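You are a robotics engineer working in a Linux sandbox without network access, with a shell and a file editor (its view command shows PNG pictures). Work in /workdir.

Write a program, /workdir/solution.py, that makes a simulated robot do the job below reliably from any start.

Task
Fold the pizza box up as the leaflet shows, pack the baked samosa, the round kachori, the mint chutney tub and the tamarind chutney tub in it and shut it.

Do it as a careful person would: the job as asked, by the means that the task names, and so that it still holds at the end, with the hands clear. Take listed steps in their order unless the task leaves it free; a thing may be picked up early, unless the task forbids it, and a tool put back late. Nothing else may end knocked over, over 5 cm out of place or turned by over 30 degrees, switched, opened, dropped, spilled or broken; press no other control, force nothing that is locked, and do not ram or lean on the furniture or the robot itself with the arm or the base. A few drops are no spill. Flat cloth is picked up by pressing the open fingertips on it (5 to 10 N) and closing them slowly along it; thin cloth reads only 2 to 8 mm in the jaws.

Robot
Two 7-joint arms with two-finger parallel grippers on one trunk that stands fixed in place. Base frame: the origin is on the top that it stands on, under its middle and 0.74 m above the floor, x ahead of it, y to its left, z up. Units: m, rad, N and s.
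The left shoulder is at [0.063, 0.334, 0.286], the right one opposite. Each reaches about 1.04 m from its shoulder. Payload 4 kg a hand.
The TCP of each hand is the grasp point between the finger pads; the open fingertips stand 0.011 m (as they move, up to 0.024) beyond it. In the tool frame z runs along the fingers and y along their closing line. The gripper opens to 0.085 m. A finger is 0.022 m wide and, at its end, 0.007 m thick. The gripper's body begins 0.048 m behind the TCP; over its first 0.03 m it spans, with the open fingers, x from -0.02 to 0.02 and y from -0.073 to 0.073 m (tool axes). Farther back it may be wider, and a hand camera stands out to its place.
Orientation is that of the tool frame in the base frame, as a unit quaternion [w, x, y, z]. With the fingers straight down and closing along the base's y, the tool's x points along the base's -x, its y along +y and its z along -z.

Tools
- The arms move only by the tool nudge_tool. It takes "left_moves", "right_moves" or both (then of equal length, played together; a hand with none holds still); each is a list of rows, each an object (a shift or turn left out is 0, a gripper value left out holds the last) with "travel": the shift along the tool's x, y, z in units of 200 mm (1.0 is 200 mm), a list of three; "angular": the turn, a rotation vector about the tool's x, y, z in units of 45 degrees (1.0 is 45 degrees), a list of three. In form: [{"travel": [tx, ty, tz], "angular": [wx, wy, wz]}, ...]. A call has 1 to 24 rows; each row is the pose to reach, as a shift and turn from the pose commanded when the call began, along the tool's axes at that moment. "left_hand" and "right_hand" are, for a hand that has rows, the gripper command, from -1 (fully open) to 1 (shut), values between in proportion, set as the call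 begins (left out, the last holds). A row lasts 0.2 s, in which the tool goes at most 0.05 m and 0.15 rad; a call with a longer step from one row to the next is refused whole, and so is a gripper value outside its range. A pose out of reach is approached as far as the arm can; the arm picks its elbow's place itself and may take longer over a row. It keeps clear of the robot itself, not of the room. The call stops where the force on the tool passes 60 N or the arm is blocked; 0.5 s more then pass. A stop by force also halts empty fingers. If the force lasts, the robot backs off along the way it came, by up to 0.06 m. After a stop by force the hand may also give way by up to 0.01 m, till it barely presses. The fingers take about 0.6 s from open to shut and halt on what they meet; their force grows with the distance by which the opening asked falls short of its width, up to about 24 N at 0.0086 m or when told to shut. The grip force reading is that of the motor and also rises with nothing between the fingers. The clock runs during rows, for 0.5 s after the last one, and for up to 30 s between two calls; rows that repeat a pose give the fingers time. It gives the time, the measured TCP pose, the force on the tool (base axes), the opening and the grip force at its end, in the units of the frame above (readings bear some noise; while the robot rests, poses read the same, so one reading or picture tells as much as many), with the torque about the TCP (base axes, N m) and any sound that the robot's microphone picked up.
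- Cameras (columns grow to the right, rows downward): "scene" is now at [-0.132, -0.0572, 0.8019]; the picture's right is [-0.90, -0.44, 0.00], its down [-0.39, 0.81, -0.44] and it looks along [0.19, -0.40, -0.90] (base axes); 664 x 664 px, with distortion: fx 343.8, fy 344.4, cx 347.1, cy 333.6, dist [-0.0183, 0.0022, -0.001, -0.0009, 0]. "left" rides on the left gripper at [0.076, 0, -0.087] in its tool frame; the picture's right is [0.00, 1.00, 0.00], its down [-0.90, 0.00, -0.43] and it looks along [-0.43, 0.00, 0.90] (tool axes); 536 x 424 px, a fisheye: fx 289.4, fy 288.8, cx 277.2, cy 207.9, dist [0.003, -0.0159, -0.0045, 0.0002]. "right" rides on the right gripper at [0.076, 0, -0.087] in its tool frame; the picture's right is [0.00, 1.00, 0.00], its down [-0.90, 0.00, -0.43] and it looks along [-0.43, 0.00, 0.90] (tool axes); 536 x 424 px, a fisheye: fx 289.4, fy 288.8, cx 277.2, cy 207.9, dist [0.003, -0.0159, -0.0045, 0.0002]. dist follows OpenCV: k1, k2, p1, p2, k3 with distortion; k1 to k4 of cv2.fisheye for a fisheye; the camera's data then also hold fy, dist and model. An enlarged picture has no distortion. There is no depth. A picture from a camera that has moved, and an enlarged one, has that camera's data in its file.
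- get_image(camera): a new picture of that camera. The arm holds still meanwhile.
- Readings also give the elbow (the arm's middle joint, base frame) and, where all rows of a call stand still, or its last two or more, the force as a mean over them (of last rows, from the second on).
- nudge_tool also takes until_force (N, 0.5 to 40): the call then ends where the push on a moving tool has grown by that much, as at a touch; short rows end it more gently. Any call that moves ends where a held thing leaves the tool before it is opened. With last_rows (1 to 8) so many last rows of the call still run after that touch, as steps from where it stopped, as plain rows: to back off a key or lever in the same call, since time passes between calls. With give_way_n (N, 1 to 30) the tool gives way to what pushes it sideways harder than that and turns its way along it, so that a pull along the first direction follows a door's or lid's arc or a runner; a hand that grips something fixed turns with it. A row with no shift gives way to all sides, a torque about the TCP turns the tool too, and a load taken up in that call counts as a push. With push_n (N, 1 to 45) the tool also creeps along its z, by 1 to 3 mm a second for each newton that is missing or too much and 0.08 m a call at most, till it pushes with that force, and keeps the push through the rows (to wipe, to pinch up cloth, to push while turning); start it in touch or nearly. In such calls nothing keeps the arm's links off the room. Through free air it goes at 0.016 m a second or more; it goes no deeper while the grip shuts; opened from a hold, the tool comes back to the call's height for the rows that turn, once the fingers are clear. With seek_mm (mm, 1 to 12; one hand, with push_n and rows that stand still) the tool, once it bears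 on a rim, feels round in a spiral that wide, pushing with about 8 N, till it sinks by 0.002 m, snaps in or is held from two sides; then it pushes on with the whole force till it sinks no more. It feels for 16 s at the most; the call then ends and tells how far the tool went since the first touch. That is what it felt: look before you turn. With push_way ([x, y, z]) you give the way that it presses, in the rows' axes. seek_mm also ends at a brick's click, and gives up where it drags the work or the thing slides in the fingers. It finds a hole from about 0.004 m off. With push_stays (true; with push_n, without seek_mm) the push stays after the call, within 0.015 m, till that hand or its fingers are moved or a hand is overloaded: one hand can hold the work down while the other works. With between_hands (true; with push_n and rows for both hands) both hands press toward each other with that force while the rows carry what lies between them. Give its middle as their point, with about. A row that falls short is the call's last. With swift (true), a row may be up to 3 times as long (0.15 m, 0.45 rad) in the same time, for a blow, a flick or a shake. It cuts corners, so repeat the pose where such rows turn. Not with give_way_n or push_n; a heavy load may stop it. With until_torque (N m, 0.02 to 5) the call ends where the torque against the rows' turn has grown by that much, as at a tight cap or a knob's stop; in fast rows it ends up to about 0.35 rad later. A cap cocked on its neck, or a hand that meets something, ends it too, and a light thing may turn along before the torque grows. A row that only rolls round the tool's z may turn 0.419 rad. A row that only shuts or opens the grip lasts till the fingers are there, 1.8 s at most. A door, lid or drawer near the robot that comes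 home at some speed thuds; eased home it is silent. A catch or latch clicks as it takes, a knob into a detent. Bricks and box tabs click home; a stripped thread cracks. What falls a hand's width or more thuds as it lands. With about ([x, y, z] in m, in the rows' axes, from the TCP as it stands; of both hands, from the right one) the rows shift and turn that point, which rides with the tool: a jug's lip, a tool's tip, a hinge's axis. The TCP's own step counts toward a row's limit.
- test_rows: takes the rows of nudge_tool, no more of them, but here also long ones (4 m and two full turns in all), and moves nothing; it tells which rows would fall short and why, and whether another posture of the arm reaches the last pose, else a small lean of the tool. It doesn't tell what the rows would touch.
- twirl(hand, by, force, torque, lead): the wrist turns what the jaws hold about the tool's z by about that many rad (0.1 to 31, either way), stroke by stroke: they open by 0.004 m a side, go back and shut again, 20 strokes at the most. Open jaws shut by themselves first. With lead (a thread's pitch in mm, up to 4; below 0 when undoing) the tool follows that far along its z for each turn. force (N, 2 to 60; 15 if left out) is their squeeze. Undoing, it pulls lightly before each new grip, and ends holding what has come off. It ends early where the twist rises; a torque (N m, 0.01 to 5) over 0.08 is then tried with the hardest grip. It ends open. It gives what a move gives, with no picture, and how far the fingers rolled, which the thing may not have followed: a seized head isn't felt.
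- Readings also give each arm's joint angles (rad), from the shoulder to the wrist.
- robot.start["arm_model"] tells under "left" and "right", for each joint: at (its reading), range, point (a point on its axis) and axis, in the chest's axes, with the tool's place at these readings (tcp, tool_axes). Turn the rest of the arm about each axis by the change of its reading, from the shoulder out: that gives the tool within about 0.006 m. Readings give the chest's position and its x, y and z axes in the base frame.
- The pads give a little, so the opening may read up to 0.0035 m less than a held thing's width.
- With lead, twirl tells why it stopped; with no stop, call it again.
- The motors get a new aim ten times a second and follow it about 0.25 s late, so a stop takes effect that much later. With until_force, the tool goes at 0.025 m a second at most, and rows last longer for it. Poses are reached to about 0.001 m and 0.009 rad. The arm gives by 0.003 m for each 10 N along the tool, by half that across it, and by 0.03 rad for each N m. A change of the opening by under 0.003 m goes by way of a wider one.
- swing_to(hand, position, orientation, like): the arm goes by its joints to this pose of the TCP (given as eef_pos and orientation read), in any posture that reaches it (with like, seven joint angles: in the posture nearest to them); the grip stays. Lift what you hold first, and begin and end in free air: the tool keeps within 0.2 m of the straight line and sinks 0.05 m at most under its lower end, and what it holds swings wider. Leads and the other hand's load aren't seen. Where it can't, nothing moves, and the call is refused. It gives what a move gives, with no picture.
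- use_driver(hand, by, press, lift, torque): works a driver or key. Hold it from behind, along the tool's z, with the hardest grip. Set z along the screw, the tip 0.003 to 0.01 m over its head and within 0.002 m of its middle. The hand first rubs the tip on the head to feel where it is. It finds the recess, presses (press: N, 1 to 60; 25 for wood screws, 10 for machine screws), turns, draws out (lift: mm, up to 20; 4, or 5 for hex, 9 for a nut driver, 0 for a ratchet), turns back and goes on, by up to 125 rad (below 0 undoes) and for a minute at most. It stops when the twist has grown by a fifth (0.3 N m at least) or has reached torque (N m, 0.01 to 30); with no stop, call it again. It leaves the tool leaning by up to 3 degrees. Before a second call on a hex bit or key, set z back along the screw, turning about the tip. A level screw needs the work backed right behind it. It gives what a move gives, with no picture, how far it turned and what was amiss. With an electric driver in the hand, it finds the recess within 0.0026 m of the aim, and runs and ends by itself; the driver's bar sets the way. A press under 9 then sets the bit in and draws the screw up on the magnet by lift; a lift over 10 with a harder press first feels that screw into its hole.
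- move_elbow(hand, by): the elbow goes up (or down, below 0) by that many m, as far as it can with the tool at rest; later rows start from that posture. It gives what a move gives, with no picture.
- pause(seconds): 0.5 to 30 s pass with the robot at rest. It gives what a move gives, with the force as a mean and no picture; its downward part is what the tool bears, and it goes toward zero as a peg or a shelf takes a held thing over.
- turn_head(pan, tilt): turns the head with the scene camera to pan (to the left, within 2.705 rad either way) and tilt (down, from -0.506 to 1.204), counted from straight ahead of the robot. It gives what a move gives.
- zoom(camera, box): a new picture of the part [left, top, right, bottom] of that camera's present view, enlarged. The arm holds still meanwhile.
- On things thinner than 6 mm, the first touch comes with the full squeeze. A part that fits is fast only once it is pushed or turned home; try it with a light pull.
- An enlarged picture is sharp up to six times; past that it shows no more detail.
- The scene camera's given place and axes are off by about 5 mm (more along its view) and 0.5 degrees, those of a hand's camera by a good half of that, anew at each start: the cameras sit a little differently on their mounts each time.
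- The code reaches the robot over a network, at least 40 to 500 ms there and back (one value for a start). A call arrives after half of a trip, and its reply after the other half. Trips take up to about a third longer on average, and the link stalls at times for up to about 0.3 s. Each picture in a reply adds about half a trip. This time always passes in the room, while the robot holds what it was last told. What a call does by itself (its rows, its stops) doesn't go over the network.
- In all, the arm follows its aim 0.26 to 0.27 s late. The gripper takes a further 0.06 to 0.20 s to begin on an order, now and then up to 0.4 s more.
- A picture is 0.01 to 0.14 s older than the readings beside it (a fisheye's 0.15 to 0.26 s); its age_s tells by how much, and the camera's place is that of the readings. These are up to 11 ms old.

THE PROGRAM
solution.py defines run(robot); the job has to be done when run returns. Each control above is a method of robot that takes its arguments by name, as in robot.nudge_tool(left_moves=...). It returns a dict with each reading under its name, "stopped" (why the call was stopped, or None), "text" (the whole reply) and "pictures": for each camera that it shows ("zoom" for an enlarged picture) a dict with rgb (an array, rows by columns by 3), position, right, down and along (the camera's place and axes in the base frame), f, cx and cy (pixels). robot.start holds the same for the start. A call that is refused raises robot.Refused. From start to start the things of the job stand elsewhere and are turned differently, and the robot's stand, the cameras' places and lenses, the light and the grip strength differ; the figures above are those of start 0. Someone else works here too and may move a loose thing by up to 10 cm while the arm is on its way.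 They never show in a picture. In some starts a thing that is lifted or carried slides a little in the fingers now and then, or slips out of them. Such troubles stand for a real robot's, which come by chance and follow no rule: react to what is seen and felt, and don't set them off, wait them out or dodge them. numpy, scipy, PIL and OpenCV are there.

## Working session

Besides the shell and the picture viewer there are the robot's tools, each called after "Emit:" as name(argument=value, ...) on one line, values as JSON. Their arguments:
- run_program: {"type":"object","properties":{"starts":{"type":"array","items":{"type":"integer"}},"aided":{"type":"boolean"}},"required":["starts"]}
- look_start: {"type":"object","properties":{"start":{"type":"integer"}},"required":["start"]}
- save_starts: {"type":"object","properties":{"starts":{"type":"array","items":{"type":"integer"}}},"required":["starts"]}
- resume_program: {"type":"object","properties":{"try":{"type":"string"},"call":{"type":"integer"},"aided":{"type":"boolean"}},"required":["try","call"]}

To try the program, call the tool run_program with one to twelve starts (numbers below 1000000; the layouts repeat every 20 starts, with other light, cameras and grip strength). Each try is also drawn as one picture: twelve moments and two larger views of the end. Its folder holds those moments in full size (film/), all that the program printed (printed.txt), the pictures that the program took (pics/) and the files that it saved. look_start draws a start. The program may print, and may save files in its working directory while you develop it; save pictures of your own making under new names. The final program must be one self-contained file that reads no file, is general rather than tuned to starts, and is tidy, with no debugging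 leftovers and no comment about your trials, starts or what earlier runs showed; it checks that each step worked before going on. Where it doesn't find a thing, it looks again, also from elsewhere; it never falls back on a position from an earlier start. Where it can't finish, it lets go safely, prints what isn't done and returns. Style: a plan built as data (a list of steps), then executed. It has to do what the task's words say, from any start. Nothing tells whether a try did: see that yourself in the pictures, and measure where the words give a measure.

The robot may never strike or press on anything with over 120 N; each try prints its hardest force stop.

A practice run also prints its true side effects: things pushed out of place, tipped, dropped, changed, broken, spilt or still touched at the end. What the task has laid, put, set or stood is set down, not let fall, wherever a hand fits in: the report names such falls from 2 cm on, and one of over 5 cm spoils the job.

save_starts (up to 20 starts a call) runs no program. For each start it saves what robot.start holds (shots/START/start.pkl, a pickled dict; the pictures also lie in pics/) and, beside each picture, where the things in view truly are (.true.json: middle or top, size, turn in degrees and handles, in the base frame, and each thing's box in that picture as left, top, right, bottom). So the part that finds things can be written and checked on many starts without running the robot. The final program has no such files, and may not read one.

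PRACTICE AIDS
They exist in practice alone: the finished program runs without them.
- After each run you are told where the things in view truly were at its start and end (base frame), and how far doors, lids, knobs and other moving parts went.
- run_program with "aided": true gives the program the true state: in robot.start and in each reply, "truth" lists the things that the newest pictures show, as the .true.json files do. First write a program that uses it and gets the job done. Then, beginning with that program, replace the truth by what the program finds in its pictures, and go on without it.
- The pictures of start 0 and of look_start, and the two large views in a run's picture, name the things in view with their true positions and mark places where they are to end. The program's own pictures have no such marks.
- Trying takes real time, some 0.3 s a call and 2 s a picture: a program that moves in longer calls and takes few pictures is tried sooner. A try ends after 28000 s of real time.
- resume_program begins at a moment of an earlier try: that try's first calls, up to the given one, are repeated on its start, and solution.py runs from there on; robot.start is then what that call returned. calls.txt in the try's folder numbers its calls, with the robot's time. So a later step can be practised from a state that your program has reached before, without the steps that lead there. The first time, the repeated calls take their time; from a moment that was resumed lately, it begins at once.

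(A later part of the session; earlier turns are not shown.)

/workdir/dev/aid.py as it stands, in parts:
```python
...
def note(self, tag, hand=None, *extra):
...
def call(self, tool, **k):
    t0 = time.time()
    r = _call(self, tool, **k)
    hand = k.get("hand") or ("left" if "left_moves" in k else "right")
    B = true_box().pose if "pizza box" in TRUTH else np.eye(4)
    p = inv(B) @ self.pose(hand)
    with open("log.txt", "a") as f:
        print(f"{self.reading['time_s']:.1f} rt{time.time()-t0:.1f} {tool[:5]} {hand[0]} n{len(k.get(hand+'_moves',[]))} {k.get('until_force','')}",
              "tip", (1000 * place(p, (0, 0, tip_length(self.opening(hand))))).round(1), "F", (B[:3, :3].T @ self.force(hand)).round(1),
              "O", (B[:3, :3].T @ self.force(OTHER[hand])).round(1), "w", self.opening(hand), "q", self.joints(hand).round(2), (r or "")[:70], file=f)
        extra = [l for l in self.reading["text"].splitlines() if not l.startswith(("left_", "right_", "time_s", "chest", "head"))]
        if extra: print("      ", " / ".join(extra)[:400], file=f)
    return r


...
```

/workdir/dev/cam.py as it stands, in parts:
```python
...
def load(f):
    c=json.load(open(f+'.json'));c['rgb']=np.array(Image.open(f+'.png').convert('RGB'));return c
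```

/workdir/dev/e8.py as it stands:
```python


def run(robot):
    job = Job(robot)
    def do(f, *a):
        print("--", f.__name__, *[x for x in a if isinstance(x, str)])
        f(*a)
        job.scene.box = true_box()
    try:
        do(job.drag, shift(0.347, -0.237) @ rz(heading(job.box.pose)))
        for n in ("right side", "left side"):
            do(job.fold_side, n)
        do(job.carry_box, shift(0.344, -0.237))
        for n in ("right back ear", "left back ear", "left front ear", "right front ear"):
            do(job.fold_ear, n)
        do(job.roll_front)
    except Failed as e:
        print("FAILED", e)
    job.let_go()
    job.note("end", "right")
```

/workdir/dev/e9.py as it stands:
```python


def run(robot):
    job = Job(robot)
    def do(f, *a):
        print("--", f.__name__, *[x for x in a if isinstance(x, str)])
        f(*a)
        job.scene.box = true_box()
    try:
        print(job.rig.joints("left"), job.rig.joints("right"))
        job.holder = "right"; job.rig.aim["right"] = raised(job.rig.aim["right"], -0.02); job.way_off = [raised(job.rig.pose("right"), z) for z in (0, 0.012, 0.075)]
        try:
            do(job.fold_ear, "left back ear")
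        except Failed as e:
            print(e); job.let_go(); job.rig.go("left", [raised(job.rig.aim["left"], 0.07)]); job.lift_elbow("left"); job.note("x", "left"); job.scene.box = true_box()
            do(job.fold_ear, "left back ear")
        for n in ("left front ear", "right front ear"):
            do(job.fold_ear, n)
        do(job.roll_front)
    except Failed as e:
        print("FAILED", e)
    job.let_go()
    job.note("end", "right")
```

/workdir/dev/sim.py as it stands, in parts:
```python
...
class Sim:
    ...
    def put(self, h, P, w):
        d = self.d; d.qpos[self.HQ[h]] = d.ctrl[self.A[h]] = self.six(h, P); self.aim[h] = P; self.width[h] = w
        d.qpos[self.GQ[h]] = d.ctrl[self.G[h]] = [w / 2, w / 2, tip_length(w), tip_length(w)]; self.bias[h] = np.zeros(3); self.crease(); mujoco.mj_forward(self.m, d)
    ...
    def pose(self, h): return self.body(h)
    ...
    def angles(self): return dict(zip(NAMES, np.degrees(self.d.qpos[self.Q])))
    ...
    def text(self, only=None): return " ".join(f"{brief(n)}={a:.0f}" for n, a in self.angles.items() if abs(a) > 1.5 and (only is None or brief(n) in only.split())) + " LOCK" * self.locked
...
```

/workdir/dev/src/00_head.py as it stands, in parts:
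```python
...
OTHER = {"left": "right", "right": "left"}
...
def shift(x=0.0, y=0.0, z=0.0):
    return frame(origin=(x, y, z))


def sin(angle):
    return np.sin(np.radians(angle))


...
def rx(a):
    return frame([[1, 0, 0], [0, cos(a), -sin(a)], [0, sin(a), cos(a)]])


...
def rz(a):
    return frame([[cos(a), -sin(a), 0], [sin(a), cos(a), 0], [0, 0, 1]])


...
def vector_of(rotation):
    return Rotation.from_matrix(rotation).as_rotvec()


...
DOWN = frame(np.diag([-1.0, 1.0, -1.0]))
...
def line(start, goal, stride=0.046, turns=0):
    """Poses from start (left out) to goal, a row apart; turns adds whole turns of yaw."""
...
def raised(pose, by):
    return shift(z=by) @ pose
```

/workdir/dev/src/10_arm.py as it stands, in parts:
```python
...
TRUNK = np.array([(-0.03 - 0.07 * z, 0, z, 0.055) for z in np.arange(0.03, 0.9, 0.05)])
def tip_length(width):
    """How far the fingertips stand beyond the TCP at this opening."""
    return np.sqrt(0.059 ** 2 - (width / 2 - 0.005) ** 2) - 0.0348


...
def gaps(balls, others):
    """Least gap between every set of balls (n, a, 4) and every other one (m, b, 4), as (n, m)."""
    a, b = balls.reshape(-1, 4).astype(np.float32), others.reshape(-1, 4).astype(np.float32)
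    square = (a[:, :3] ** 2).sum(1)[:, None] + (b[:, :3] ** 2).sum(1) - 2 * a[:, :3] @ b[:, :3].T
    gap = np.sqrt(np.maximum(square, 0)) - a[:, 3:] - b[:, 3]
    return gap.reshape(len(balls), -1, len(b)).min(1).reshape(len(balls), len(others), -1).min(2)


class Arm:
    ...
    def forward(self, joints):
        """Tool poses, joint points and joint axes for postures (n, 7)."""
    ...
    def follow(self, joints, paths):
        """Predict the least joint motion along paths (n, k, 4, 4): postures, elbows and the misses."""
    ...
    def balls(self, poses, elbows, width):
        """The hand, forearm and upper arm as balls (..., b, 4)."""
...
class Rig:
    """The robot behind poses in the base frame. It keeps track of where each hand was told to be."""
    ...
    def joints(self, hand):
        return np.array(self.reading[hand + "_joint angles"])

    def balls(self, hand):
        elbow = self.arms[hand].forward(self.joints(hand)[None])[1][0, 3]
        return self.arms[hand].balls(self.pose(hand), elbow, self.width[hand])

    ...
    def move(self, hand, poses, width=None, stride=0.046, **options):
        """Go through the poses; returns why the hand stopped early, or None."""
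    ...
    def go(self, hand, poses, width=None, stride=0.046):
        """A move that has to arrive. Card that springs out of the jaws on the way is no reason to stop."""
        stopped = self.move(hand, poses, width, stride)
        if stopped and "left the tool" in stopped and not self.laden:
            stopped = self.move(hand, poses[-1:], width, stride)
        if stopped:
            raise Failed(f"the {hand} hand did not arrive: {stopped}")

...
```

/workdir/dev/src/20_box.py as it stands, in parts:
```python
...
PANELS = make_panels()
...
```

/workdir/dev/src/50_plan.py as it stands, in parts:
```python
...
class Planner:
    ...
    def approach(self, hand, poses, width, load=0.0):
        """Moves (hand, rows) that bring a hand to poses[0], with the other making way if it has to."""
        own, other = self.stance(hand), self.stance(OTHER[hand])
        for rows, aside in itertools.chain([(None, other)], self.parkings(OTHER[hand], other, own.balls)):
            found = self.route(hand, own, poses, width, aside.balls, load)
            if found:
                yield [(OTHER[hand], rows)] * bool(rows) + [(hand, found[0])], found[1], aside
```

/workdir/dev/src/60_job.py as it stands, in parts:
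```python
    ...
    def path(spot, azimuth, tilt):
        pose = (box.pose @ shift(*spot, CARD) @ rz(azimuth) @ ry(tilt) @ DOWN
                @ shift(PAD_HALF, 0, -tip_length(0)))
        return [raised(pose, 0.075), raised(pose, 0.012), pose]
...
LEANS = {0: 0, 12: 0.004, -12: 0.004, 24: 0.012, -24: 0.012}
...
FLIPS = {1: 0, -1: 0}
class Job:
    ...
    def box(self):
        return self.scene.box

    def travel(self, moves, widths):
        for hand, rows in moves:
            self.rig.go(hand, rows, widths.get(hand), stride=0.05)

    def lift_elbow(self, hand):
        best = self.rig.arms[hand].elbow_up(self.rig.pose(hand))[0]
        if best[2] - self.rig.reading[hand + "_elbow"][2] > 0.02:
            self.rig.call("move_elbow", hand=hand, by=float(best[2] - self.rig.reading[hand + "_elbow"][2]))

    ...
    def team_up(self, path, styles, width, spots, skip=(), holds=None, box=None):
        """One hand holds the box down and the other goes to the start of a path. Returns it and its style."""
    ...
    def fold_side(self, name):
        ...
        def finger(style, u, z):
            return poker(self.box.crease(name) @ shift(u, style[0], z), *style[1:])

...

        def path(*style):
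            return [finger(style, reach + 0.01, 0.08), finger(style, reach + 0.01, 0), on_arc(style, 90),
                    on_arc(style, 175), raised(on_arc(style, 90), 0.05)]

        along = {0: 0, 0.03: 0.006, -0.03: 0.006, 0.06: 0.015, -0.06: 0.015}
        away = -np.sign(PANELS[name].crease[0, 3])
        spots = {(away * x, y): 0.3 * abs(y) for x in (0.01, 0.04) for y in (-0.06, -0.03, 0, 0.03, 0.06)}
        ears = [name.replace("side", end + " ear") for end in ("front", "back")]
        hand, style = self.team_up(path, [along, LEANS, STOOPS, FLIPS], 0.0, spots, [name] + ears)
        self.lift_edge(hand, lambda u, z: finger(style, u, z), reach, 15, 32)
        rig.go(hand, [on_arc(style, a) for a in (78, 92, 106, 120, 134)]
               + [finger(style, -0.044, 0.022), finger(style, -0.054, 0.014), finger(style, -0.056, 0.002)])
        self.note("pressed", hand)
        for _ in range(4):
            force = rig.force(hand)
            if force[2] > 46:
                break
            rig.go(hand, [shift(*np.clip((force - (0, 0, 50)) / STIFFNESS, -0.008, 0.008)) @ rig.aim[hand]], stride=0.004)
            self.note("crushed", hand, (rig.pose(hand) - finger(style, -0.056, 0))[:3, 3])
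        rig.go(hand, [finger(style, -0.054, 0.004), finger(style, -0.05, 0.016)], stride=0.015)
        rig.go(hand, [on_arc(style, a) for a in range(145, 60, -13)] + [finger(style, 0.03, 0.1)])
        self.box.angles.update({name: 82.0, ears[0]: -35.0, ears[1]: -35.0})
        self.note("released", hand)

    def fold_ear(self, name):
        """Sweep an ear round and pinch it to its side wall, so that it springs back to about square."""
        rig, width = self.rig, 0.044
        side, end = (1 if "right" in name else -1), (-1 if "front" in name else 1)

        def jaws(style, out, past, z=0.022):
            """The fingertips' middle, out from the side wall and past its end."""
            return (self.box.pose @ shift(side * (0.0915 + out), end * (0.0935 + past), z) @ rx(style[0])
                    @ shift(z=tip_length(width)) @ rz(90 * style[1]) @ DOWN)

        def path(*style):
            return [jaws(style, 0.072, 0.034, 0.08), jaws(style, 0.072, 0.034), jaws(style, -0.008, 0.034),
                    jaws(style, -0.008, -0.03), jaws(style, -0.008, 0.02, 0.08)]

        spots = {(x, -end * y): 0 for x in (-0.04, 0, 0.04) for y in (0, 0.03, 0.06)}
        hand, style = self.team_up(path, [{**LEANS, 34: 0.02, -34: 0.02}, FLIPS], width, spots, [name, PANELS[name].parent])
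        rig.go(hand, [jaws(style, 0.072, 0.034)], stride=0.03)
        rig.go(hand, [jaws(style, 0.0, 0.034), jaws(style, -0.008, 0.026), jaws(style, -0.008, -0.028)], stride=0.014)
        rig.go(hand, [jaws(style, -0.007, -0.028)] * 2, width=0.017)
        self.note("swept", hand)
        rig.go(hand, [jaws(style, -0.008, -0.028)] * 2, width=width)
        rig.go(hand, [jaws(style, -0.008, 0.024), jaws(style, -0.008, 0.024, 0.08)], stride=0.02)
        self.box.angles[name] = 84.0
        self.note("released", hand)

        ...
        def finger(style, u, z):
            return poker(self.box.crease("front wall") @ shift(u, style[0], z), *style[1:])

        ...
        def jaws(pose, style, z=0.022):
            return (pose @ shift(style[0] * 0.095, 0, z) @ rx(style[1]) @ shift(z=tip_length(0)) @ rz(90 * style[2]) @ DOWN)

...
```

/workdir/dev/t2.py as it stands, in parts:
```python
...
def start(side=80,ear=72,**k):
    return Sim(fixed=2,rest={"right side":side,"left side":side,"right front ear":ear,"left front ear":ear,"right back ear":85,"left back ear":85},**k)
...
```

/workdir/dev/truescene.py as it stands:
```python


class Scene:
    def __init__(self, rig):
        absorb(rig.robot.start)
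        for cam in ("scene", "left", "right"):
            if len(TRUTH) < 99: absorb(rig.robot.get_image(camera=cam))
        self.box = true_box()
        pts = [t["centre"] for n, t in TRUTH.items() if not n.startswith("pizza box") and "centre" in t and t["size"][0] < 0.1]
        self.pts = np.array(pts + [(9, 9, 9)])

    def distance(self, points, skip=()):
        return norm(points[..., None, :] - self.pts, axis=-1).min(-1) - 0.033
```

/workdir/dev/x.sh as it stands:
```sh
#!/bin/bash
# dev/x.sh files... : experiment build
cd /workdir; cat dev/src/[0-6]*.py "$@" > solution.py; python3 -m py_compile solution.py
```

```bash
cd /workdir; cat runs/030_start3/log.txt | cut -c1-200
```

```text
117.8 rt3.6 nudge l n6  tip [-162.5  129.1   82.5] F [-0.3  0.6  0.2] O [ 1.7  0.4 47.8] w 0.0439 q [ 1.32  0.58  0.04  1.78 -0.03  0.78  0.31] 
       left joints allow a turn about the tool's z of: [3.84, -3.665]
118.8 rt2.5 nudge l n2  tip [-163.2  128.5   23.5] F [-0.2 -0.1  0. ] O [ 2.5 -0.4 48.4] w 0.0439 q [ 1.31  0.7   0.03  1.82 -0.03  0.63  0.31] 
       left joints allow a turn about the tool's z of: [3.665, -3.142]
121.7 rt7.3 nudge l n11  tip [-83.   67.4  21.7] F [0.7 0.9 0. ] O [  7.  -10.3  49.3] w 0.0439 q [ 1.19  0.83  0.01  1.5  -0.01  0.81  0.4 ] 
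       left joints allow a turn about the tool's z of: [3.491, -4.189]
122.7 rt1.9 nudge l n2  tip [-84.4  66.2  19. ] F [ 1.3  0.1 -0.3] O [  7.7 -10.1  48. ] w 0.0173 q [ 1.19  0.83  0.01  1.5  -0.01  0.81  0.39] 
       left joints allow a turn about the tool's z of: [3.491, -4.189]
123.8 rt2.0 nudge l n2  tip [-88.5  74.7  21.3] F [-0.1 -0.8 -0.4] O [  6.7 -10.4  49. ] w 0.0441 q [ 1.19  0.83  0.01  1.5  -0.01  0.81  0.39] 
       left joints allow a turn about the tool's z of: [3.491, -4.189]
125.6 rt3.7 nudge l n6  tip [-88.1 126.1  80.8] F [0.9 0.2 0.4] O [  7.6 -10.1  49. ] w 0.0441 q [ 1.15  0.65  0.02  1.65 -0.01  0.84  0.44] 
       left joints allow a turn about the tool's z of: [3.491, -4.189]
127.1 rt2.5 nudge r n4  tip [-4.2 18.1 86.2] F [-0.2  0.2 -0.3] O [-0.6 -0.2  0.2] w 0.0002 q [ 0.16  1.05  1.04  2.27 -1.16  1.77 -2.88] 
       right joints allow a turn about the tool's z of: [0.175, -6.283]
128.8 rt1.9 move_ r n0  tip [-4.6 17.3 86.2] F [-0.1 -0.6  0.5] O [0.4 0.7 0.9] w 0.0002 q [-0.11  0.84  0.59  2.26 -1.11  1.4  -3.05] 
       right hand out of reach, approached as far as the arm can: row 1
134.5 rt8.5 nudge r n19  tip [  30.8 -294.4  309.5] F [-0.2 -0.1 -0.1] O [ 0.2 -0.6 -0.4] w 0.0002 q [ 0.06  0.18  0.73  1.61 -0.08  1.37 -2.47] 
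       right joints allow a turn about the tool's z of: [1.571, -5.585]
137.2 rt4.9 nudge l n10  tip [-50.   -3.8  80.2] F [-1.  -0.3 -0.6] O [-0.5  0.6  0.5] w 0.0 q [ 0.86  0.97 -0.4   1.07  0.07  1.13  1.49] 
       left joints allow a turn about the tool's z of: [1.92, -5.061]
138.8 rt3.0 nudge l n5  tip [-50.1  -5.6   5.1] F [-2.6  5.5 20.3] O [-0.7  0.6  0.4] w 0.0 q [ 0.87  1.06 -0.36  1.13  0.06  0.98  1.53] 
       left joints allow a turn about the tool's z of: [1.92, -5.236]
139.8 rt1.9 nudge l n2  tip [-50.1  -5.6   4.9] F [-3.1  4.8 36.5] O [-1.5 -0.8  0.3] w 0.0 q [ 0.87  1.05 -0.37  1.16  0.07  0.94  1.53] 
       left joints allow a turn about the tool's z of: [1.92, -5.236]
140.6 rt1.5 nudge l n1  tip [-50.3  -5.5   5. ] F [-0.8  1.2 40.4] O [-0.3 -0.3  0.1] w 0.0 q [ 0.86  1.05 -0.37  1.18  0.07  0.92  1.53] 
       left joints allow a turn about the tool's z of: [2.094, -5.236]
144.4 rt8.5 nudge r n16  tip [-166.4 -125.8   87.7] F [0.1 0.9 0.1] O [-1.9  2.9 40.4] w 0.045 q [-0.67  0.42  0.45  2.48 -0.51  0.88  0.02] 
       right joints allow a turn about the tool's z of: [4.014, -5.76]
145.4 rt3.3 nudge r n2  tip [-165.5 -131.1   30.6] F [ 1.8 -3.4 11.6] O [-1.   2.1 40.8] w 0.0467 q [-0.79  0.64  0.35  2.51 -0.71  0.69  0.26] 
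       right joints allow a turn about the tool's z of: [4.363, -5.76]
148.7 rt7.5 nudge r n11  tip [-87.8 -66.8  24.5] F [ 0.  -0.2 -0.6] O [-1.4  2.8 41.8] w 0.0434 q [-0.5   0.65  0.18  2.48 -0.97  0.64  0.05] 
       right joints allow a turn about the tool's z of: [3.491, -5.585]
149.7 rt2.1 nudge r n2  tip [-90.  -65.4  22.9] F [-2.4 -0.5  0.2] O [-1.4  1.6 41.2] w 0.0171 q [-0.5   0.65  0.18  2.49 -0.97  0.64  0.06] 
       right joints allow a turn about the tool's z of: [3.491, -5.585]
150.7 rt2.4 nudge r n2  tip [-81.1 -69.2  26. ] F [-0.1 -0.  -0.5] O [-1.2  1.  40.9] w 0.0438 q [-0.5   0.64  0.18  2.48 -0.96  0.64  0.05] 
       right joints allow a turn about the tool's z of: [3.491, -5.934]
152.5 rt4.2 nudge r n6  tip [ -79.1 -118.7   85.8] F [ 0.2  0.8 -0.8] O [-1.4  2.6 40.6] w 0.0438 q [-0.49  0.46  0.35  2.35 -0.64  0.91 -0.19] 
       right joints allow a turn about the tool's z of: [3.84, -5.934]
154.8 rt4.7 nudge r n6  tip [ 159.  -124.4   83.4] F [0.5 0.6 0. ] O [-1.   2.2 40.6] w 0.0438 q [ 0.07  0.62  0.41  1.78 -0.5   0.91 -0.97] 
       right joints allow a turn about the tool's z of: [2.618, -5.411]
155.8 rt2.2 nudge r n2  tip [ 160.4 -131.7   27.9] F [ 3.2 -1.8  4. ] O [-0.9  1.9 40.6] w 0.0447 q [ 0.02  0.72  0.36  1.82 -0.56  0.78 -0.89] 
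       right joints allow a turn about the tool's z of: [2.618, -5.411]
158.6 rt7.0 nudge r n11  tip [ 78.6 -67.   24.7] F [0.7 0.1 0.4] O [-1.7  1.6 41.7] w 0.0445 q [ 0.14  0.6   0.31  2.12 -0.63  0.58 -0.91] 
       right joints allow a turn about the tool's z of: [2.618, -5.76]
159.6 rt2.3 nudge r n2  tip [ 83.2 -66.9  23.8] F [ 4.4 -0.1  0.5] O [-1.3  1.5 40.4] w 0.0181 q [ 0.14  0.6   0.31  2.11 -0.63  0.58 -0.91] 
       right joints allow a turn about the tool's z of: [2.618, -5.76]
160.7 rt2.0 nudge r n2  tip [ 79.7 -66.9  24.4] F [-0.3 -0.9 -0.5] O [-1.8  2.2 41. ] w 0.044 q [ 0.12  0.6   0.3   2.11 -0.64  0.58 -0.9 ] 
       right joints allow a turn about the tool's z of: [2.618, -5.76]
162.4 rt5.2 nudge r n6  tip [  80.6 -115.2   83.1] F [-0.3  1.8 -0.7] O [-0.9  1.8 40. ] w 0.044 q [ 0.07  0.48  0.4   2.04 -0.49  0.77 -0.92] 
       right joints allow a turn about the tool's z of: [2.793, -5.585]
164.5 rt3.9 nudge l n6  tip [-42.9  -5.9  79.4] F [ 0.7  0.6 -0.1] O [-0.4 -0.5  0.1] w 0.0 q [ 0.86  0.97 -0.39  1.07  0.06  1.13  1.5 ] 
       left joints allow a turn about the tool's z of: [1.92, -5.061]
169.4 rt7.0 nudge l n20  tip [ 8.2 46.5 81.3] F [0.7 0.7 0.2] O [ 0.7 -0.3 -0.4] w 0.0 q [ 1.57  0.74  0.55  1.74 -0.2   0.37 -0.49] 
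       left joints allow a turn about the tool's z of: [4.712, -2.094]
171.0 rt4.5 nudge l n5  tip [ 8.7 44.8  7.5] F [-2.7  5.1 19.7] O [0.4 0.4 0.5] w 0.0 q [ 1.52  0.87  0.47  1.77 -0.25  0.19 -0.49] 
       left joints allow a turn about the tool's z of: [4.887, -2.967]
172.0 rt2.4 nudge l n2  tip [ 8.7 44.8  7.4] F [-3.4  6.7 41.1] O [-0.2 -0.3  0.4] w 0.0 q [ 1.52  0.87  0.46  1.79 -0.25  0.15 -0.49] 
       left joints allow a turn about the tool's z of: [4.887, -3.491]
173.3 rt3.8 nudge r n3  tip [  -0.1 -223.9   91.3] F [ 0.5  0.5 -0.6] O [-2.4  7.5 41.7] w 0.0 q [ 0.05  0.36  0.58  2.23 -0.26  0.62 -0.88] 
       right joints allow a turn about the tool's z of: [3.316, -5.585]
174.9 rt4.2 nudge r n5  tip [  -4.7 -226.9   10.6] F [ 0.3 -0.6 -0.1] O [-3.6  6.9 41.4] w 0.0 q [-0.14  0.56  0.36  2.32 -0.46  0.31 -0.7 ] 
       right joints allow a turn about the tool's z of: [3.142, -5.585]
176.1 rt2.8 nudge r n3  tip [  -4.6 -209.2    7.7] F [-0.4  0.4  0.6] O [-3.7  7.7 40.5] w 0.0 q [-0.1   0.56  0.35  2.34 -0.48  0.29 -0.73] 
       right joints allow a turn about the tool's z of: [3.142, -5.585]
177.1 rt2.4 nudge r n2  tip [  -3.1 -203.6    7.2] F [-0.5 -0.5 -0.2] O [-2.3  7.7 40.8] w 0.0 q [-0.08  0.56  0.35  2.34 -0.49  0.29 -0.74] 
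       right joints allow a turn about the tool's z of: [3.142, -5.585]
178.1 rt2.7 nudge r n2  tip [  -3.5 -198.4    6.3] F [ 1.  -0.3 -0.7] O [-3.3  6.4 41. ] w 0.0 q [-0.06  0.57  0.35  2.35 -0.5   0.28 -0.75] 
       right joints allow a turn about the tool's z of: [3.142, -5.585]
179.1 rt2.5 nudge r n2  tip [  -2.  -191.9    5.1] F [-0.   0.2 -0.1] O [-2.9  6.6 41.6] w 0.0 q [-0.04  0.57  0.35  2.35 -0.5   0.28 -0.77] 
       right joints allow a turn about the tool's z of: [3.142, -5.585]
180.6 rt4.3 nudge l n5  tip [ 9.7 44.5 84.5] F [-0.4  0.5  0. ] O [-0.5 -0.7 -0.2] w 0.0 q [ 1.56  0.73  0.55  1.72 -0.2   0.38 -0.49] 
       left joints allow a turn about the tool's z of: [4.712, -2.094]
```

```bash
cd /workdir/dev; cat > /tmp/q.py <<'EOF'
import sys,pickle; sys.path.insert(0,'/workdir/dev')
from sim import *
class R: start=pickle.load(open('/workdir/shots/3/start.pkl','rb'))
rig=Rig(R)
def B(h,q,w):
    a=rig.arms[h];p,pts,_=a.forward(np.array([q]));return a.balls(p[0],pts[0,3],w)
for ql,qr,wl,wr in (([1.19,0.83,0.01,1.5,-0.01,0.81,0.4],[0.075,1.281,0.883,2.204,-1.312,1.775,-2.745],.044,0),([1.31,0.7,0.03,1.82,-0.03,0.63,0.31],[0.075,1.281,0.883,2.204,-1.312,1.775,-2.745],.044,0),
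   ([0.86,1.05,-0.37,1.18,0.07,0.92,1.53],[-0.5,0.65,0.18,2.48,-0.97,0.64,0.05],0,.044),([0.86,1.05,-0.37,1.18,0.07,0.92,1.53],[0.14,0.6,0.31,2.12,-0.63,0.58,-0.91],0,.044)):
    a,b=B("left",ql,wl),B("right",qr,wr)
    g=norm(a[:,None,:3]-b[None,:,:3],axis=2)-a[:,None,3]-b[None,:,3]
    for k in np.argsort(g.ravel())[:4]:
        i,j=np.unravel_index(k,g.shape);print(i,j,g[i,j].round(3),a[i],b[j])
    print()
EOF
python3 /tmp/q.py
```

```text
23 32 0.046 [ 0.262 -0.169  0.353  0.055] [ 0.291 -0.317  0.352  0.05 ]
23 33 0.05 [ 0.262 -0.169  0.353  0.055] [ 0.233 -0.32   0.335  0.05 ]
17 17 0.055 [ 0.261 -0.246  0.139  0.021] [ 0.35  -0.287  0.139  0.021]
22 33 0.056 [ 0.262 -0.169  0.309  0.05 ] [ 0.233 -0.32   0.335  0.05 ]

23 34 0.114 [ 0.185 -0.107  0.352  0.055] [ 0.175 -0.323  0.319  0.05 ]
23 33 0.115 [ 0.185 -0.107  0.352  0.055] [ 0.233 -0.32   0.335  0.05 ]
22 34 0.118 [ 0.185 -0.106  0.307  0.05 ] [ 0.175 -0.323  0.319  0.05 ]
22 33 0.121 [ 0.185 -0.106  0.307  0.05 ] [ 0.233 -0.32   0.335  0.05 ]

9 7 0.042 [ 0.34  -0.272  0.076  0.016] [ 0.314 -0.339  0.067  0.015]
7 1 0.046 [ 0.325 -0.259  0.053  0.015] [ 0.291 -0.318  0.032  0.01 ]
9 5 0.048 [ 0.34  -0.272  0.076  0.016] [ 0.296 -0.338  0.065  0.017]
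7 3 0.048 [ 0.325 -0.259  0.053  0.015] [ 0.294 -0.327  0.046  0.012]

13 8 0.018 [ 0.349 -0.271  0.108  0.018] [ 0.368 -0.319  0.101  0.016]
9 6 0.023 [ 0.34  -0.272  0.076  0.016] [ 0.373 -0.315  0.077  0.015]
13 12 0.026 [ 0.349 -0.271  0.108  0.018] [ 0.372 -0.324  0.131  0.018]
13 6 0.026 [ 0.349 -0.271  0.108  0.018] [ 0.373 -0.315  0.077  0.015]
```

```bash
cd /workdir; python3 - <<'EOF'
s=open('dev/src/60_job.py').read()
s=s.replace('''        for hand, rows in moves:
            self.rig.go(hand, rows, widths.get(hand), stride=0.05)
''','''        for hand, rows in moves:
            self.rig.go(hand, rows, widths.get(hand), stride=0.05)
            if norm((self.rig.pose(hand) - rows[-1])[:3, 3]) > 0.005:
                print("resync", hand, (self.rig.pose(hand) - rows[-1])[:3, 3])
                self.rig.aim[hand] = self.rig.pose(hand)
                self.rig.go(hand, rows[-1:])
''')
a=s.index('        self.note("pressed", hand)\n        for _ in range(4):');b=s.index("        rig.go(hand, [finger(style, -0.054, 0.004)")
s=s[:a]+'''        rig.call("pause", seconds=6.5)
        self.note("pressed", hand)
'''+s[b:]
s=s.replace("finger(style, -0.044, 0.022), finger(style, -0.054, 0.014), finger(style, -0.056, 0.002)]","finger(style, -0.042, 0.022), finger(style, -0.049, 0.010), finger(style, -0.049, -0.004)]").replace("finger(style, -0.054, 0.004), finger(style, -0.05, 0.016)]","finger(style, -0.046, 0.006), finger(style, -0.044, 0.018)]")
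a=s.index("        def path(*style):\n            return [jaws(style, 0.072");b=s.index("        self.box.angles[name] = 84.0")
s=s[:a]+'''        def path(*style):
            return [jaws(style, 0.06, 0.034, 0.08), jaws(style, 0.06, 0.034), jaws(style, -0.008, 0.034),
                    jaws(style, -0.008, -0.03), jaws(style, -0.008, 0.02, 0.08)]

        spots = {(x, -end * y): 0 for x in (-0.04, 0, 0.04) for y in (0, 0.03, 0.06)}
        hand, style = self.team_up(path, [{**LEANS, 34: 0.02, -34: 0.02}, FLIPS], 0.01, spots, [name, PANELS[name].parent])
        rig.go(hand, [jaws(style, 0.06, 0.034), jaws(style, 0.06, 0.034), jaws(style, 0.01, 0.034)], width=0.0, stride=0.025)
        rig.go(hand, [jaws(style, 0.0, 0.034), jaws(style, -0.008, 0.026), jaws(style, -0.008, -0.028)], width=width, stride=0.011)
        rig.go(hand, [jaws(style, -0.007, -0.028)] * 2, width=0.018)
        self.note("swept", hand)
        rig.go(hand, [jaws(style, -0.008, -0.028)] * 2 + [jaws(style, -0.008, 0.024), jaws(style, -0.008, 0.024, 0.08)], width=width, stride=0.02)
'''+s[b:]
open('dev/src/60_job.py','w').write(s)
s=open('dev/e8.py').read()
a=s.index("        do(job.drag");b=s.index('            do(job.fold_ear')
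open('dev/e9.py','w').write('''

def margins(job):
    rig = job.rig
    def probe(tag, hand, goal):
        rows = np.array(line(rig.aim[hand], goal, 0.03))[-200:]
        rows = rows[np.unique(np.linspace(0, len(rows) - 1, 24).round().astype(int))]
        steps = inv(rig.aim[hand]) @ rows
        r = rig.robot.test_rows(**{hand + "_moves": [dict(travel=(t[:3, 3] / 0.2).tolist(), angular=(vector_of(t[:3, :3]) / (np.pi / 4)).tolist()) for t in steps]})
        q, e, m = rig.arms[hand].follow(rig.joints(hand), rows[None])
        B = rig.arms[hand].balls(rows, e[0], rig.width[hand]); O = rig.balls(OTHER[hand])
        g = lambda a, b: (gaps(a, b[None])[:, 0] * 1000).round().astype(int)
        print(tag, r["text"][:500])
        for n, a, b in (("hand-hand", B[:, :19], O[:19]), ("hand-arm", B[:, :19], O[19:]), ("arm-hand", B[:, 19:], O[:19]), ("arm-arm", B[:, 19:], O[19:]), ("trunk", B[:, :-2], TRUNK), ("stub", B[:, :-2], rig.arms[OTHER[hand]].stub), ("own", B[:, :-10], rig.arms[hand].stub)):
            if g(a, b).min() < 60: print("   ", n, g(a, b))
    job.travel([("right", line(rig.aim["right"], shift(0.42, -0.30, 0.2) @ rz(90) @ DOWN)), ("left", line(rig.aim["left"], shift(0.3, -0.08, 0.2) @ rz(90) @ DOWN))], {})
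    job.lift_elbow("right")
    L = rig.aim["left"]
    probe("to hand", "left", shift(0.12, -0.22) @ L)
    probe("to upper", "left", shift(-0.1, -0.22) @ L)
    probe("to base", "left", shift(-0.18, -0.2, -0.15) @ L)
    probe("to trunk", "left", shift(-0.32, 0.06, -0.1) @ L)
    probe("own base", "right", shift(-0.3, -0.02, -0.17) @ rig.aim["right"])
'''+s[:a]+'''        job.rig.go("right", [raised(job.rig.aim["right"], 0.12)]); job.rig.aim["right"] = job.rig.pose("right")
        margins(job)
        for n in ("left front ear", "right front ear"):
'''+s[b:])
EOF
grep -n "125\.[67]" runs/030_start3/calls.txt; dev/x.sh dev/aid.py dev/truescene.py dev/e9.py; sed -i 's/if extra: print/extra = [l for l in extra if "joints allow" not in l]\n        if extra: print/' dev/aid.py;  dev/x.sh dev/aid.py dev/truescene.py dev/e9.py
```

```text
86:86 125.6 s nudge_tool
87:87 125.7 s get_image
```

Emit:
resume_program(try="030_start3", call=86, aided=true)

```text
start 3: the program ran to its end; ended at 129 s after 6 calls; force stops 0; side effects: none; picture: runs/031_start3/film.png
truly, at the start (base frame, m): pizza box middle [0.246, -0.214, 0.002], turned -4.0 degrees; baked samosa middle [0.037, 0.167, 0.013], turned -169.0 degrees; pizza box inside top [0.246, -0.212, 0.003], turned -4.0 degrees; round kachori middle [0.287, 0.276, 0.014], turned 102.0 degrees; mint chutney tub middle [0.167, 0.204, 0.016], turned -11.0 degrees; tamarind chutney tub middle [0.356, 0.193, 0.016], turned -114.0 degrees; pizza box right lid wing middle [0.369, 0.021, 0.002], turned to 0.0 degrees (shut 90.0, open 0.0); pizza box right back ear middle [0.371, -0.1, 0.002], turned to 0.0 degrees (shut 90.0, open 0.0); pizza box lid middle [0.262, 0.025, 0.002], turned to 0.0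 degrees (shut 90.0, open 0.0); pizza box back wall middle [0.254, -0.092, 0.002], turned to -0.0 degrees (shut 90.0, open 0.0); pizza box lid flap middle [0.27, 0.137, 0.002], turned to 0.0 degrees (shut 90.0, open 0.0); pizza box right side middle [0.363, -0.222, 0.002], turned to 0.0 degrees (shut 90.0, open 0.0); pizza box left lid wing middle [0.156, 0.036, 0.002], turned to 0.0 degrees (shut 90.0, open 0.0); pizza box left back ear middle [0.137, -0.084, 0.002], turned to 0.0 degrees (shut 90.0, open 0.0); pink cone lid middle [0.295, 0.425, 0.01], turned 90.0 degrees; brown cone lid middle [0.295, 0.515, 0.01], turned 90.0 degrees
truly, at the end (base frame, m): pizza box middle [0.345, -0.243, 0.002], turned -1.0 degrees; baked samosa middle [0.037, 0.167, 0.013], turned -169.0 degrees; pizza box inside top [0.345, -0.241, 0.003], turned -1.0 degrees; round kachori middle [0.287, 0.276, 0.014], turned 102.0 degrees; mint chutney tub middle [0.167, 0.204, 0.016], turned -11.0 degrees; tamarind chutney tub middle [0.356, 0.193, 0.016], turned -114.0 degrees; pizza box left back ear middle [0.281, -0.145, 0.03], turned to 82.7 degrees (shut 90.0, open 0.0); pizza box back wall middle [0.347, -0.12, 0.002], turned to 0.4 degrees (shut 90.0, open 0.0); pizza box right side middle [0.439, -0.244, 0.027], turned to 84.6 degrees (shut 90.0, open 0.0); pizza box left side middle [0.251, -0.241, 0.027], turned to 84.3 degrees (shut 90.0, open 0.0); pizza box right back ear middle [0.412, -0.148, 0.03], turned to 85.7 degrees (shut 90.0, open 0.0); pizza box left lid wing middle [0.241, 0.002, 0.002], turned to 0.3 degrees (shut 90.0, open 0.0); pizza box front wall middle [0.344, -0.365, 0.002], turned to 0.5 degrees (shut 90.0, open 0.0); pizza box lid middle [0.349, -0.003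, 0.002], turned to -0.4 degrees (shut 90.0, open 0.0); pizza box right front ear middle [0.457, -0.36, 0.025], turned to -40.0 degrees (shut 90.0, open 0.0); pizza box wall top middle [0.343, -0.394, 0.002], turned to 0.0 degrees (shut 90.0, open 0.0)
truly, parts that move: pizza box right lid wing turns from 90 (shut) to 0 (open) degrees: 0 at the start, 0 to 0 on the way, 0 at the end; pizza box right back ear turns from 90 (shut) to 0 (open) degrees: 0 at the start, 0 to 85.8 on the way, 85.7 at the end; pizza box lid turns from 90 (shut) to 0 (open) degrees: 0 at the start, -0.4 to 0 on the way, -0.4 at the end; pizza box back wall turns from 90 (shut) to 0 (open) degrees: -0 at the start, -0 to 1 on the way, 0.4 at the end; pizza box lid flap turns from 90 (shut) to 0 (open) degrees: 0 at the start, 0 to 0 on the way, 0 at the end; pizza box right side turns from 90 (shut) to 0 (open) degrees: 0 at the start, 0 to 84.6 on the way, 84.6 at the end; pizza box left lid wing turns from 90 (shut) to 0 (open) degrees: 0 at the start, 0 to 0.3 on the way, 0.3 at the end; pizza box left back ear turns from 90 (shut) to 0 (open) degrees: 0 at the start, -43.7 to 161.4 on the way, 82.7 at the end
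FAILED the right hand did not arrive: out of reach
128s end: rs=85 rfe=-40 rbe=86 ls=84 lfe=-43 lbe=83 | off [-6.  0.] -1.0 tilt 0 F [ 0.   0.  -0.2] H -0.1 w 0.0002
```

```bash
cd /workdir; python3 - <<'EOF'
s=open('dev/e9.py').read()
s=s.replace('job.rig.go("right", [raised(job.rig.aim["right"], 0.12)])','job.rig.move("right", [raised(job.rig.aim["right"], 0.10)])')
s=s.replace('''    job.travel([("right", line(rig.aim["right"], shift(0.42, -0.30, 0.2) @ rz(90) @ DOWN)), ("left", line(rig.aim["left"], shift(0.3, -0.08, 0.2) @ rz(90) @ DOWN))], {})
''','''    for hand, goal in (("right", shift(0.45, -0.32, 0.2) @ rz(-90) @ DOWN), ("left", shift(0.3, -0.05, 0.2) @ rz(90) @ DOWN)):
        for moves, _, _ in job.planner.approach(hand, [goal], 0.0):
            job.travel(moves, {hand: 0.0}); break
        else: print("no route", hand)
''').replace("shift(0.12, -0.22)","shift(0.15, -0.27)").replace("shift(-0.1, -0.22)","shift(-0.1, -0.25)").replace("shift(-0.18, -0.2, -0.15)","shift(-0.18, -0.23, -0.15)").replace("shift(-0.32, 0.06, -0.1)","shift(-0.32, 0.04, -0.1)").replace("shift(-0.3, -0.02, -0.17)","shift(-0.33, -0.0, -0.17)")
s=s.replace("        margins(job)\n","        try: margins(job)\n        except Exception as e: print(repr(e))\n")
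open('dev/e9.py','w').write(s)
EOF
dev/x.sh dev/aid.py dev/truescene.py dev/e9.py
```

```text
(no output)
```

Emit:
resume_program(try="030_start3", call=86, aided=true)

```text
start 3: the program ran to its end; ended at 152 s after 21 calls; force stops 1, the hardest at 69 N; side effects: none; picture: runs/032_start3/film.png
truly, at the start (base frame, m): pizza box middle [0.246, -0.214, 0.002], turned -4.0 degrees; baked samosa middle [0.037, 0.167, 0.013], turned -169.0 degrees; pizza box inside top [0.246, -0.212, 0.003], turned -4.0 degrees; round kachori middle [0.287, 0.276, 0.014], turned 102.0 degrees; mint chutney tub middle [0.167, 0.204, 0.016], turned -11.0 degrees; tamarind chutney tub middle [0.356, 0.193, 0.016], turned -114.0 degrees; pizza box right lid wing middle [0.369, 0.021, 0.002], turned to 0.0 degrees (shut 90.0, open 0.0); pizza box right back ear middle [0.371, -0.1, 0.002], turned to 0.0 degrees (shut 90.0, open 0.0); pizza box lid middle [0.262, 0.025, 0.002], turned to 0.0 degrees (shut 90.0, open 0.0); pizza box back wall middle [0.254, -0.092, 0.002], turned to -0.0 degrees (shut 90.0, open 0.0); pizza box lid flap middle [0.27, 0.137, 0.002], turned to 0.0 degrees (shut 90.0, open 0.0); pizza box right side middle [0.363, -0.222, 0.002], turned to 0.0 degrees (shut 90.0, open 0.0); pizza box left lid wing middle [0.156, 0.036, 0.002], turned to 0.0 degrees (shut 90.0, open 0.0); pizza box left back ear middle [0.137, -0.084, 0.002], turned to 0.0 degrees (shut 90.0, open 0.0); pink cone lid middle [0.295, 0.425, 0.01], turned 90.0 degrees; brown cone lid middle [0.295, 0.515, 0.01], turned 90.0 degrees
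truly, at the end (base frame, m): pizza box middle [0.349, -0.241, 0.002], turned 0.0 degrees; baked samosa middle [0.037, 0.167, 0.013], turned -169.0 degrees; pizza box inside top [0.349, -0.24, 0.003], turned 0.0 degrees; round kachori middle [0.287, 0.276, 0.014], turned 102.0 degrees; mint chutney tub middle [0.167, 0.204, 0.016], turned -11.0 degrees; tamarind chutney tub middle [0.356, 0.193, 0.016], turned -114.0 degrees; pizza box left front ear middle [0.238, -0.359, 0.025], turned to -34.6 degrees (shut 90.0, open 0.0); pizza box left side middle [0.254, -0.241, 0.027], turned to 82.2 degrees (shut 90.0, open 0.0); pizza box left back ear middle [0.282, -0.144, 0.031], turned to 82.7 degrees (shut 90.0, open 0.0); pizza box wall top middle [0.349, -0.392, 0.002], turned to -0.0 degrees (shut 90.0, open 0.0); pizza box front wall middle [0.349, -0.364, 0.002], turned to 0.3 degrees (shut 90.0, open 0.0); pizza box inner wall middle [0.349, -0.421, 0.002], turned to -0.0 degrees (shut 90.0, open 0.0); pizza box right side middle [0.443, -0.241, 0.027], turned to 84.6 degrees (shut 90.0, open 0.0); pizza box right back ear middle [0.415, -0.146, 0.03], turned to 85.6 degrees (shut 90.0, open 0.0); pizza box back wall middle [0.349, -0.119, 0.002], turned to -0.0 degrees (shut 90.0, open 0.0); pizza box right front ear middle [0.462, -0.357, 0.025], turned to -40.0 degrees (shut 90.0, open 0.0)
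truly, parts that move: pizza box right lid wing turns from 90 (shut) to 0 (open) degrees: 0 at the start, 0 to 0 on the way, 0 at the end; pizza box right back ear turns from 90 (shut) to 0 (open) degrees: 0 at the start, 0 to 85.7 on the way, 85.6 at the end; pizza box lid turns from 90 (shut) to 0 (open) degrees: 0 at the start, -0.4 to 0 on the way, -0.4 at the end; pizza box back wall turns from 90 (shut) to 0 (open) degrees: -0 at the start, -0 to 1 on the way, -0 at the end; pizza box lid flap turns from 90 (shut) to 0 (open) degrees: 0 at the start, 0 to 0 on the way, 0 at the end; pizza box right side turns from 90 (shut) to 0 (open) degrees: 0 at the start, 0 to 84.6 on the way, 84.6 at the end; pizza box left lid wing turns from 90 (shut) to 0 (open) degrees: 0 at the start, 0 to 0.3 on the way, 0.3 at the end; pizza box left back ear turns from 90 (shut) to 0 (open) degrees: 0 at the start, 0 to 82.8 on the way, 82.7 at the end
no route right
to hand left hand would fall short: row 9, 10, 11 (row 9: the arm would meet the other arm; short by 0.023 m and 0.0 rad; no clear posture reaches the last pose from here; it does with the tool turned by [-0.367, -0.367, 0.0] rad about the base axes)
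    hand-hand [111  88  67  50  40  38  26  11   6  17   3]
    hand-arm [163 143 126 112  95  82  72  63  52  40  30]
    arm-hand [175 153 131 112  95  82  73  70  67  60  58]
    arm-arm [168 143 118  95  73  49  27   8  -8 -18 -21]
to upper left hand would fall short: row 8, 9 (row 8: the arm would meet the other arm; short by 0.02 m and 0.0 rad; no clear posture reaches the last pose from here; it does with the tool turned by [-0.524, 0.0, 0.0] rad about the base axes)
    hand-hand [116 100  89  84  76  63  57  61  52]
    hand-arm [152 122  93  64  36   9 -16 -39 -54]
    arm-arm [166 139 112  85  57  30   4 -23 -51]
    stub [206 181 157 133 110  87  61  36  15]
to base left hand would fall short: row 9, 10, 11 (row 9: the arm would meet the other arm; short by 0.005 m and 0.0 rad; no clear posture reaches the last pose from here; it does with the tool turned by [-0.367, 0.367, 0.0] rad about the base axes)
    hand-arm [159 139 119  98  79  60  41  27  20  21  31]
    arm-arm [172 152 128 106  86  62  40  21  -4 -25 -44]
    trunk [170 158 145 133 120 107  93  82  70  58  49]
    stub [206 179 150 122  95  68  43  20   1 -24 -42]
to trunk left hand would fall short: row 10, 11, 12 (row 10: the arm would meet the robot's body; short by 0.026 m and 0.0 rad; no clear posture reaches the last pose from here)
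    trunk [174 165 149 121  94  66  40  14 -10 -35 -54 -68]
own base right hand would fall short: row 6, 7, 8, 9, 10, 11, 12, 13 (row 6: joint 4, 7 at its end (1 is at the shoulder); short by 0.02 m and 0.0 rad; no clear posture reaches the last pose from here; it does with the tool turned by [0.367, -0.209, -0.297] rad about the base axes)
    own [144 119  93  69  44  18  -6 -29 -52 -57 -73 -73 -51]
-- fold_ear left front ear
  team ('right', (34, 1)) holder [-0.05  -0.004  0.005] [0.21 0.15 0.97] cpu 1.0
FAILED the right hand did not arrive: stopped in row 6 (right hand): the force on the tool passed its limit at 69 N (the readings are from after the stop); the commanded pose is now the measured one
152s end: rs=85 rfe=-40 rbe=86 ls=82 lfe=-35 lbe=83 | off [-2.  2.] 0.0 tilt 0 F [-1.5 -0.8  0.3] H -1.3 w 0.0
```

```bash
cd /workdir; tail -9 runs/032_start3/log.txt | cut -c1-330; cat > dev/t9.py <<'EOF'
from sim import *
def jaws(out,past,z,lean,side=-1,end=-1,w=.044):
    return shift(side*(.0915+out),end*(.0935+past),z)@rx(lean)@shift(z=tip_length(w))@rz(90)@DOWN
for lean in (0,34,-34):
 for z in (.022,.008):
  for sd in (82,88,94):
    s=Sim(fixed=True,mu=.65,pad_mu=.65,rest={"left side":sd,"left front ear":-43,"left back ear":83}); zz=z+(.011*abs(sin(lean)) if z<.02 else 0)
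    J=lambda o,p: jaws(o,p,zz,lean)
    s.put("right",J(.06,.034),0); s.go("right",[J(.01,.034)],stride=.025); a=s.text("ls lfe")
    s.go("right",[J(0,.034),J(-.008,.026),J(-.008,-.028)],width=.044,stride=.011); print(lean,z,sd,"|",a,"|",s.text("ls lfe"),"fmax",s.fmax.round(0))
EOF
cd dev; python3 t9.py
```

```text
142.4 rt4.4 nudge l n10  tip [-51.1  -4.4  80.6] F [ 0.2 -0.6 -1. ] O [-0.8  0.1  0.4] w 0.0001 q [ 0.89  0.96 -0.34  1.07  0.02  1.13  1.52] 
144.0 rt3.2 nudge l n5  tip [-49.9  -3.9   5.1] F [-2.7  6.3 19.1] O [0.  0.6 1.2] w 0.0001 q [ 0.89  1.05 -0.31  1.13  0.01  0.97  1.56] 
145.2 rt4.0 nudge l n3  tip [-49.9  -3.9   4.8] F [-3.1  3.9 39.3] O [-0.5 -1.3  0.7] w 0.0001 q [ 0.89  1.04 -0.32  1.17  0.01  0.93  1.57] 
146.0 rt1.8 nudge l n1  tip [-49.9  -3.9   4.8] F [-1.1  4.3 42.9] O [-0.5 -0.4 -0.4] w 0.0001 q [ 0.89  1.04 -0.31  1.18  0.01  0.92  1.57] 
148.7 rt6.6 nudge r n9  tip [-151.2 -126.4   75.5] F [-0.5  0.2  0.1] O [-0.8  4.5 44.9] w 0.0099 q [-0.69  0.51  0.44  2.44 -0.58  0.91  0.09] 
150.4 rt4.8 nudge r n7  tip [-149.5 -127.4   33.7] F [ 0.9  0.4 -0.6] O [0.4 1.6 4.2] w 0.0006 q [-0.76  0.68  0.36  2.44 -0.7   0.8   0.23] stopped in row 6 (right hand): the force on the tool passed its limit 
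       stops so far: 1, the hardest at 69 N / stopped in row 6 (right hand): the force on the tool passed its limit at 69 N (the readings are from after the stop); the commanded pose is now the measured one
152.2 rt3.7 nudge l n6  tip [-45.3 -11.3 110.3] F [-0.4  0.  -1.3] O [-1.5 -0.8  0.3] w 0.0001 q [ 0.89  0.92 -0.34  1.05  0.01  1.15  1.52] 
       stops so far: 1, the hardest at 69 N
0 0.022 82 | ls=91 lfe=17 | ls=84 lfe=142 fmax 14.0
0 0.022 88 | ls=91 lfe=19 | ls=89 lfe=143 fmax 4.0
0 0.022 94 | ls=91 lfe=20 | ls=90 lfe=144 fmax 4.0
0 0.008 82 | ls=91 lfe=46 | ls=85 lfe=143 fmax 8.0
0 0.008 88 | ls=91 lfe=47 | ls=90 lfe=144 fmax 6.0
0 0.008 94 | ls=91 lfe=48 | ls=90 lfe=144 fmax 6.0
34 0.022 82 | ls=91 | ls=84 lfe=137 fmax 20.0
34 0.022 88 | ls=91 lfe=-2 | ls=88 lfe=139 fmax 20.0
34 0.022 94 | ls=91 | ls=90 lfe=140 fmax 18.0
34 0.008 82 | ls=91 lfe=13 | ls=84 lfe=138 fmax 23.0
34 0.008 88 | ls=91 lfe=14 | ls=89 lfe=140 fmax 18.0
34 0.008 94 | ls=91 lfe=16 | ls=90 lfe=141 fmax 20.0
-34 0.022 82 | ls=91 lfe=-6 | ls=91 lfe=-8 fmax 32.0
-34 0.022 88 | ls=91 lfe=-17 | ls=91 lfe=-27 fmax 38.0
-34 0.022 94 | ls=91 lfe=-13 | ls=91 lfe=-27 fmax 35.0
-34 0.008 82 | ls=91 lfe=-9 | ls=91 lfe=-42 fmax 26.0
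-34 0.008 88 | ls=91 lfe=-9 | ls=91 lfe=-43 fmax 28.0
-34 0.008 94 | ls=91 lfe=-9 | ls=91 lfe=-43 fmax 25.0
```

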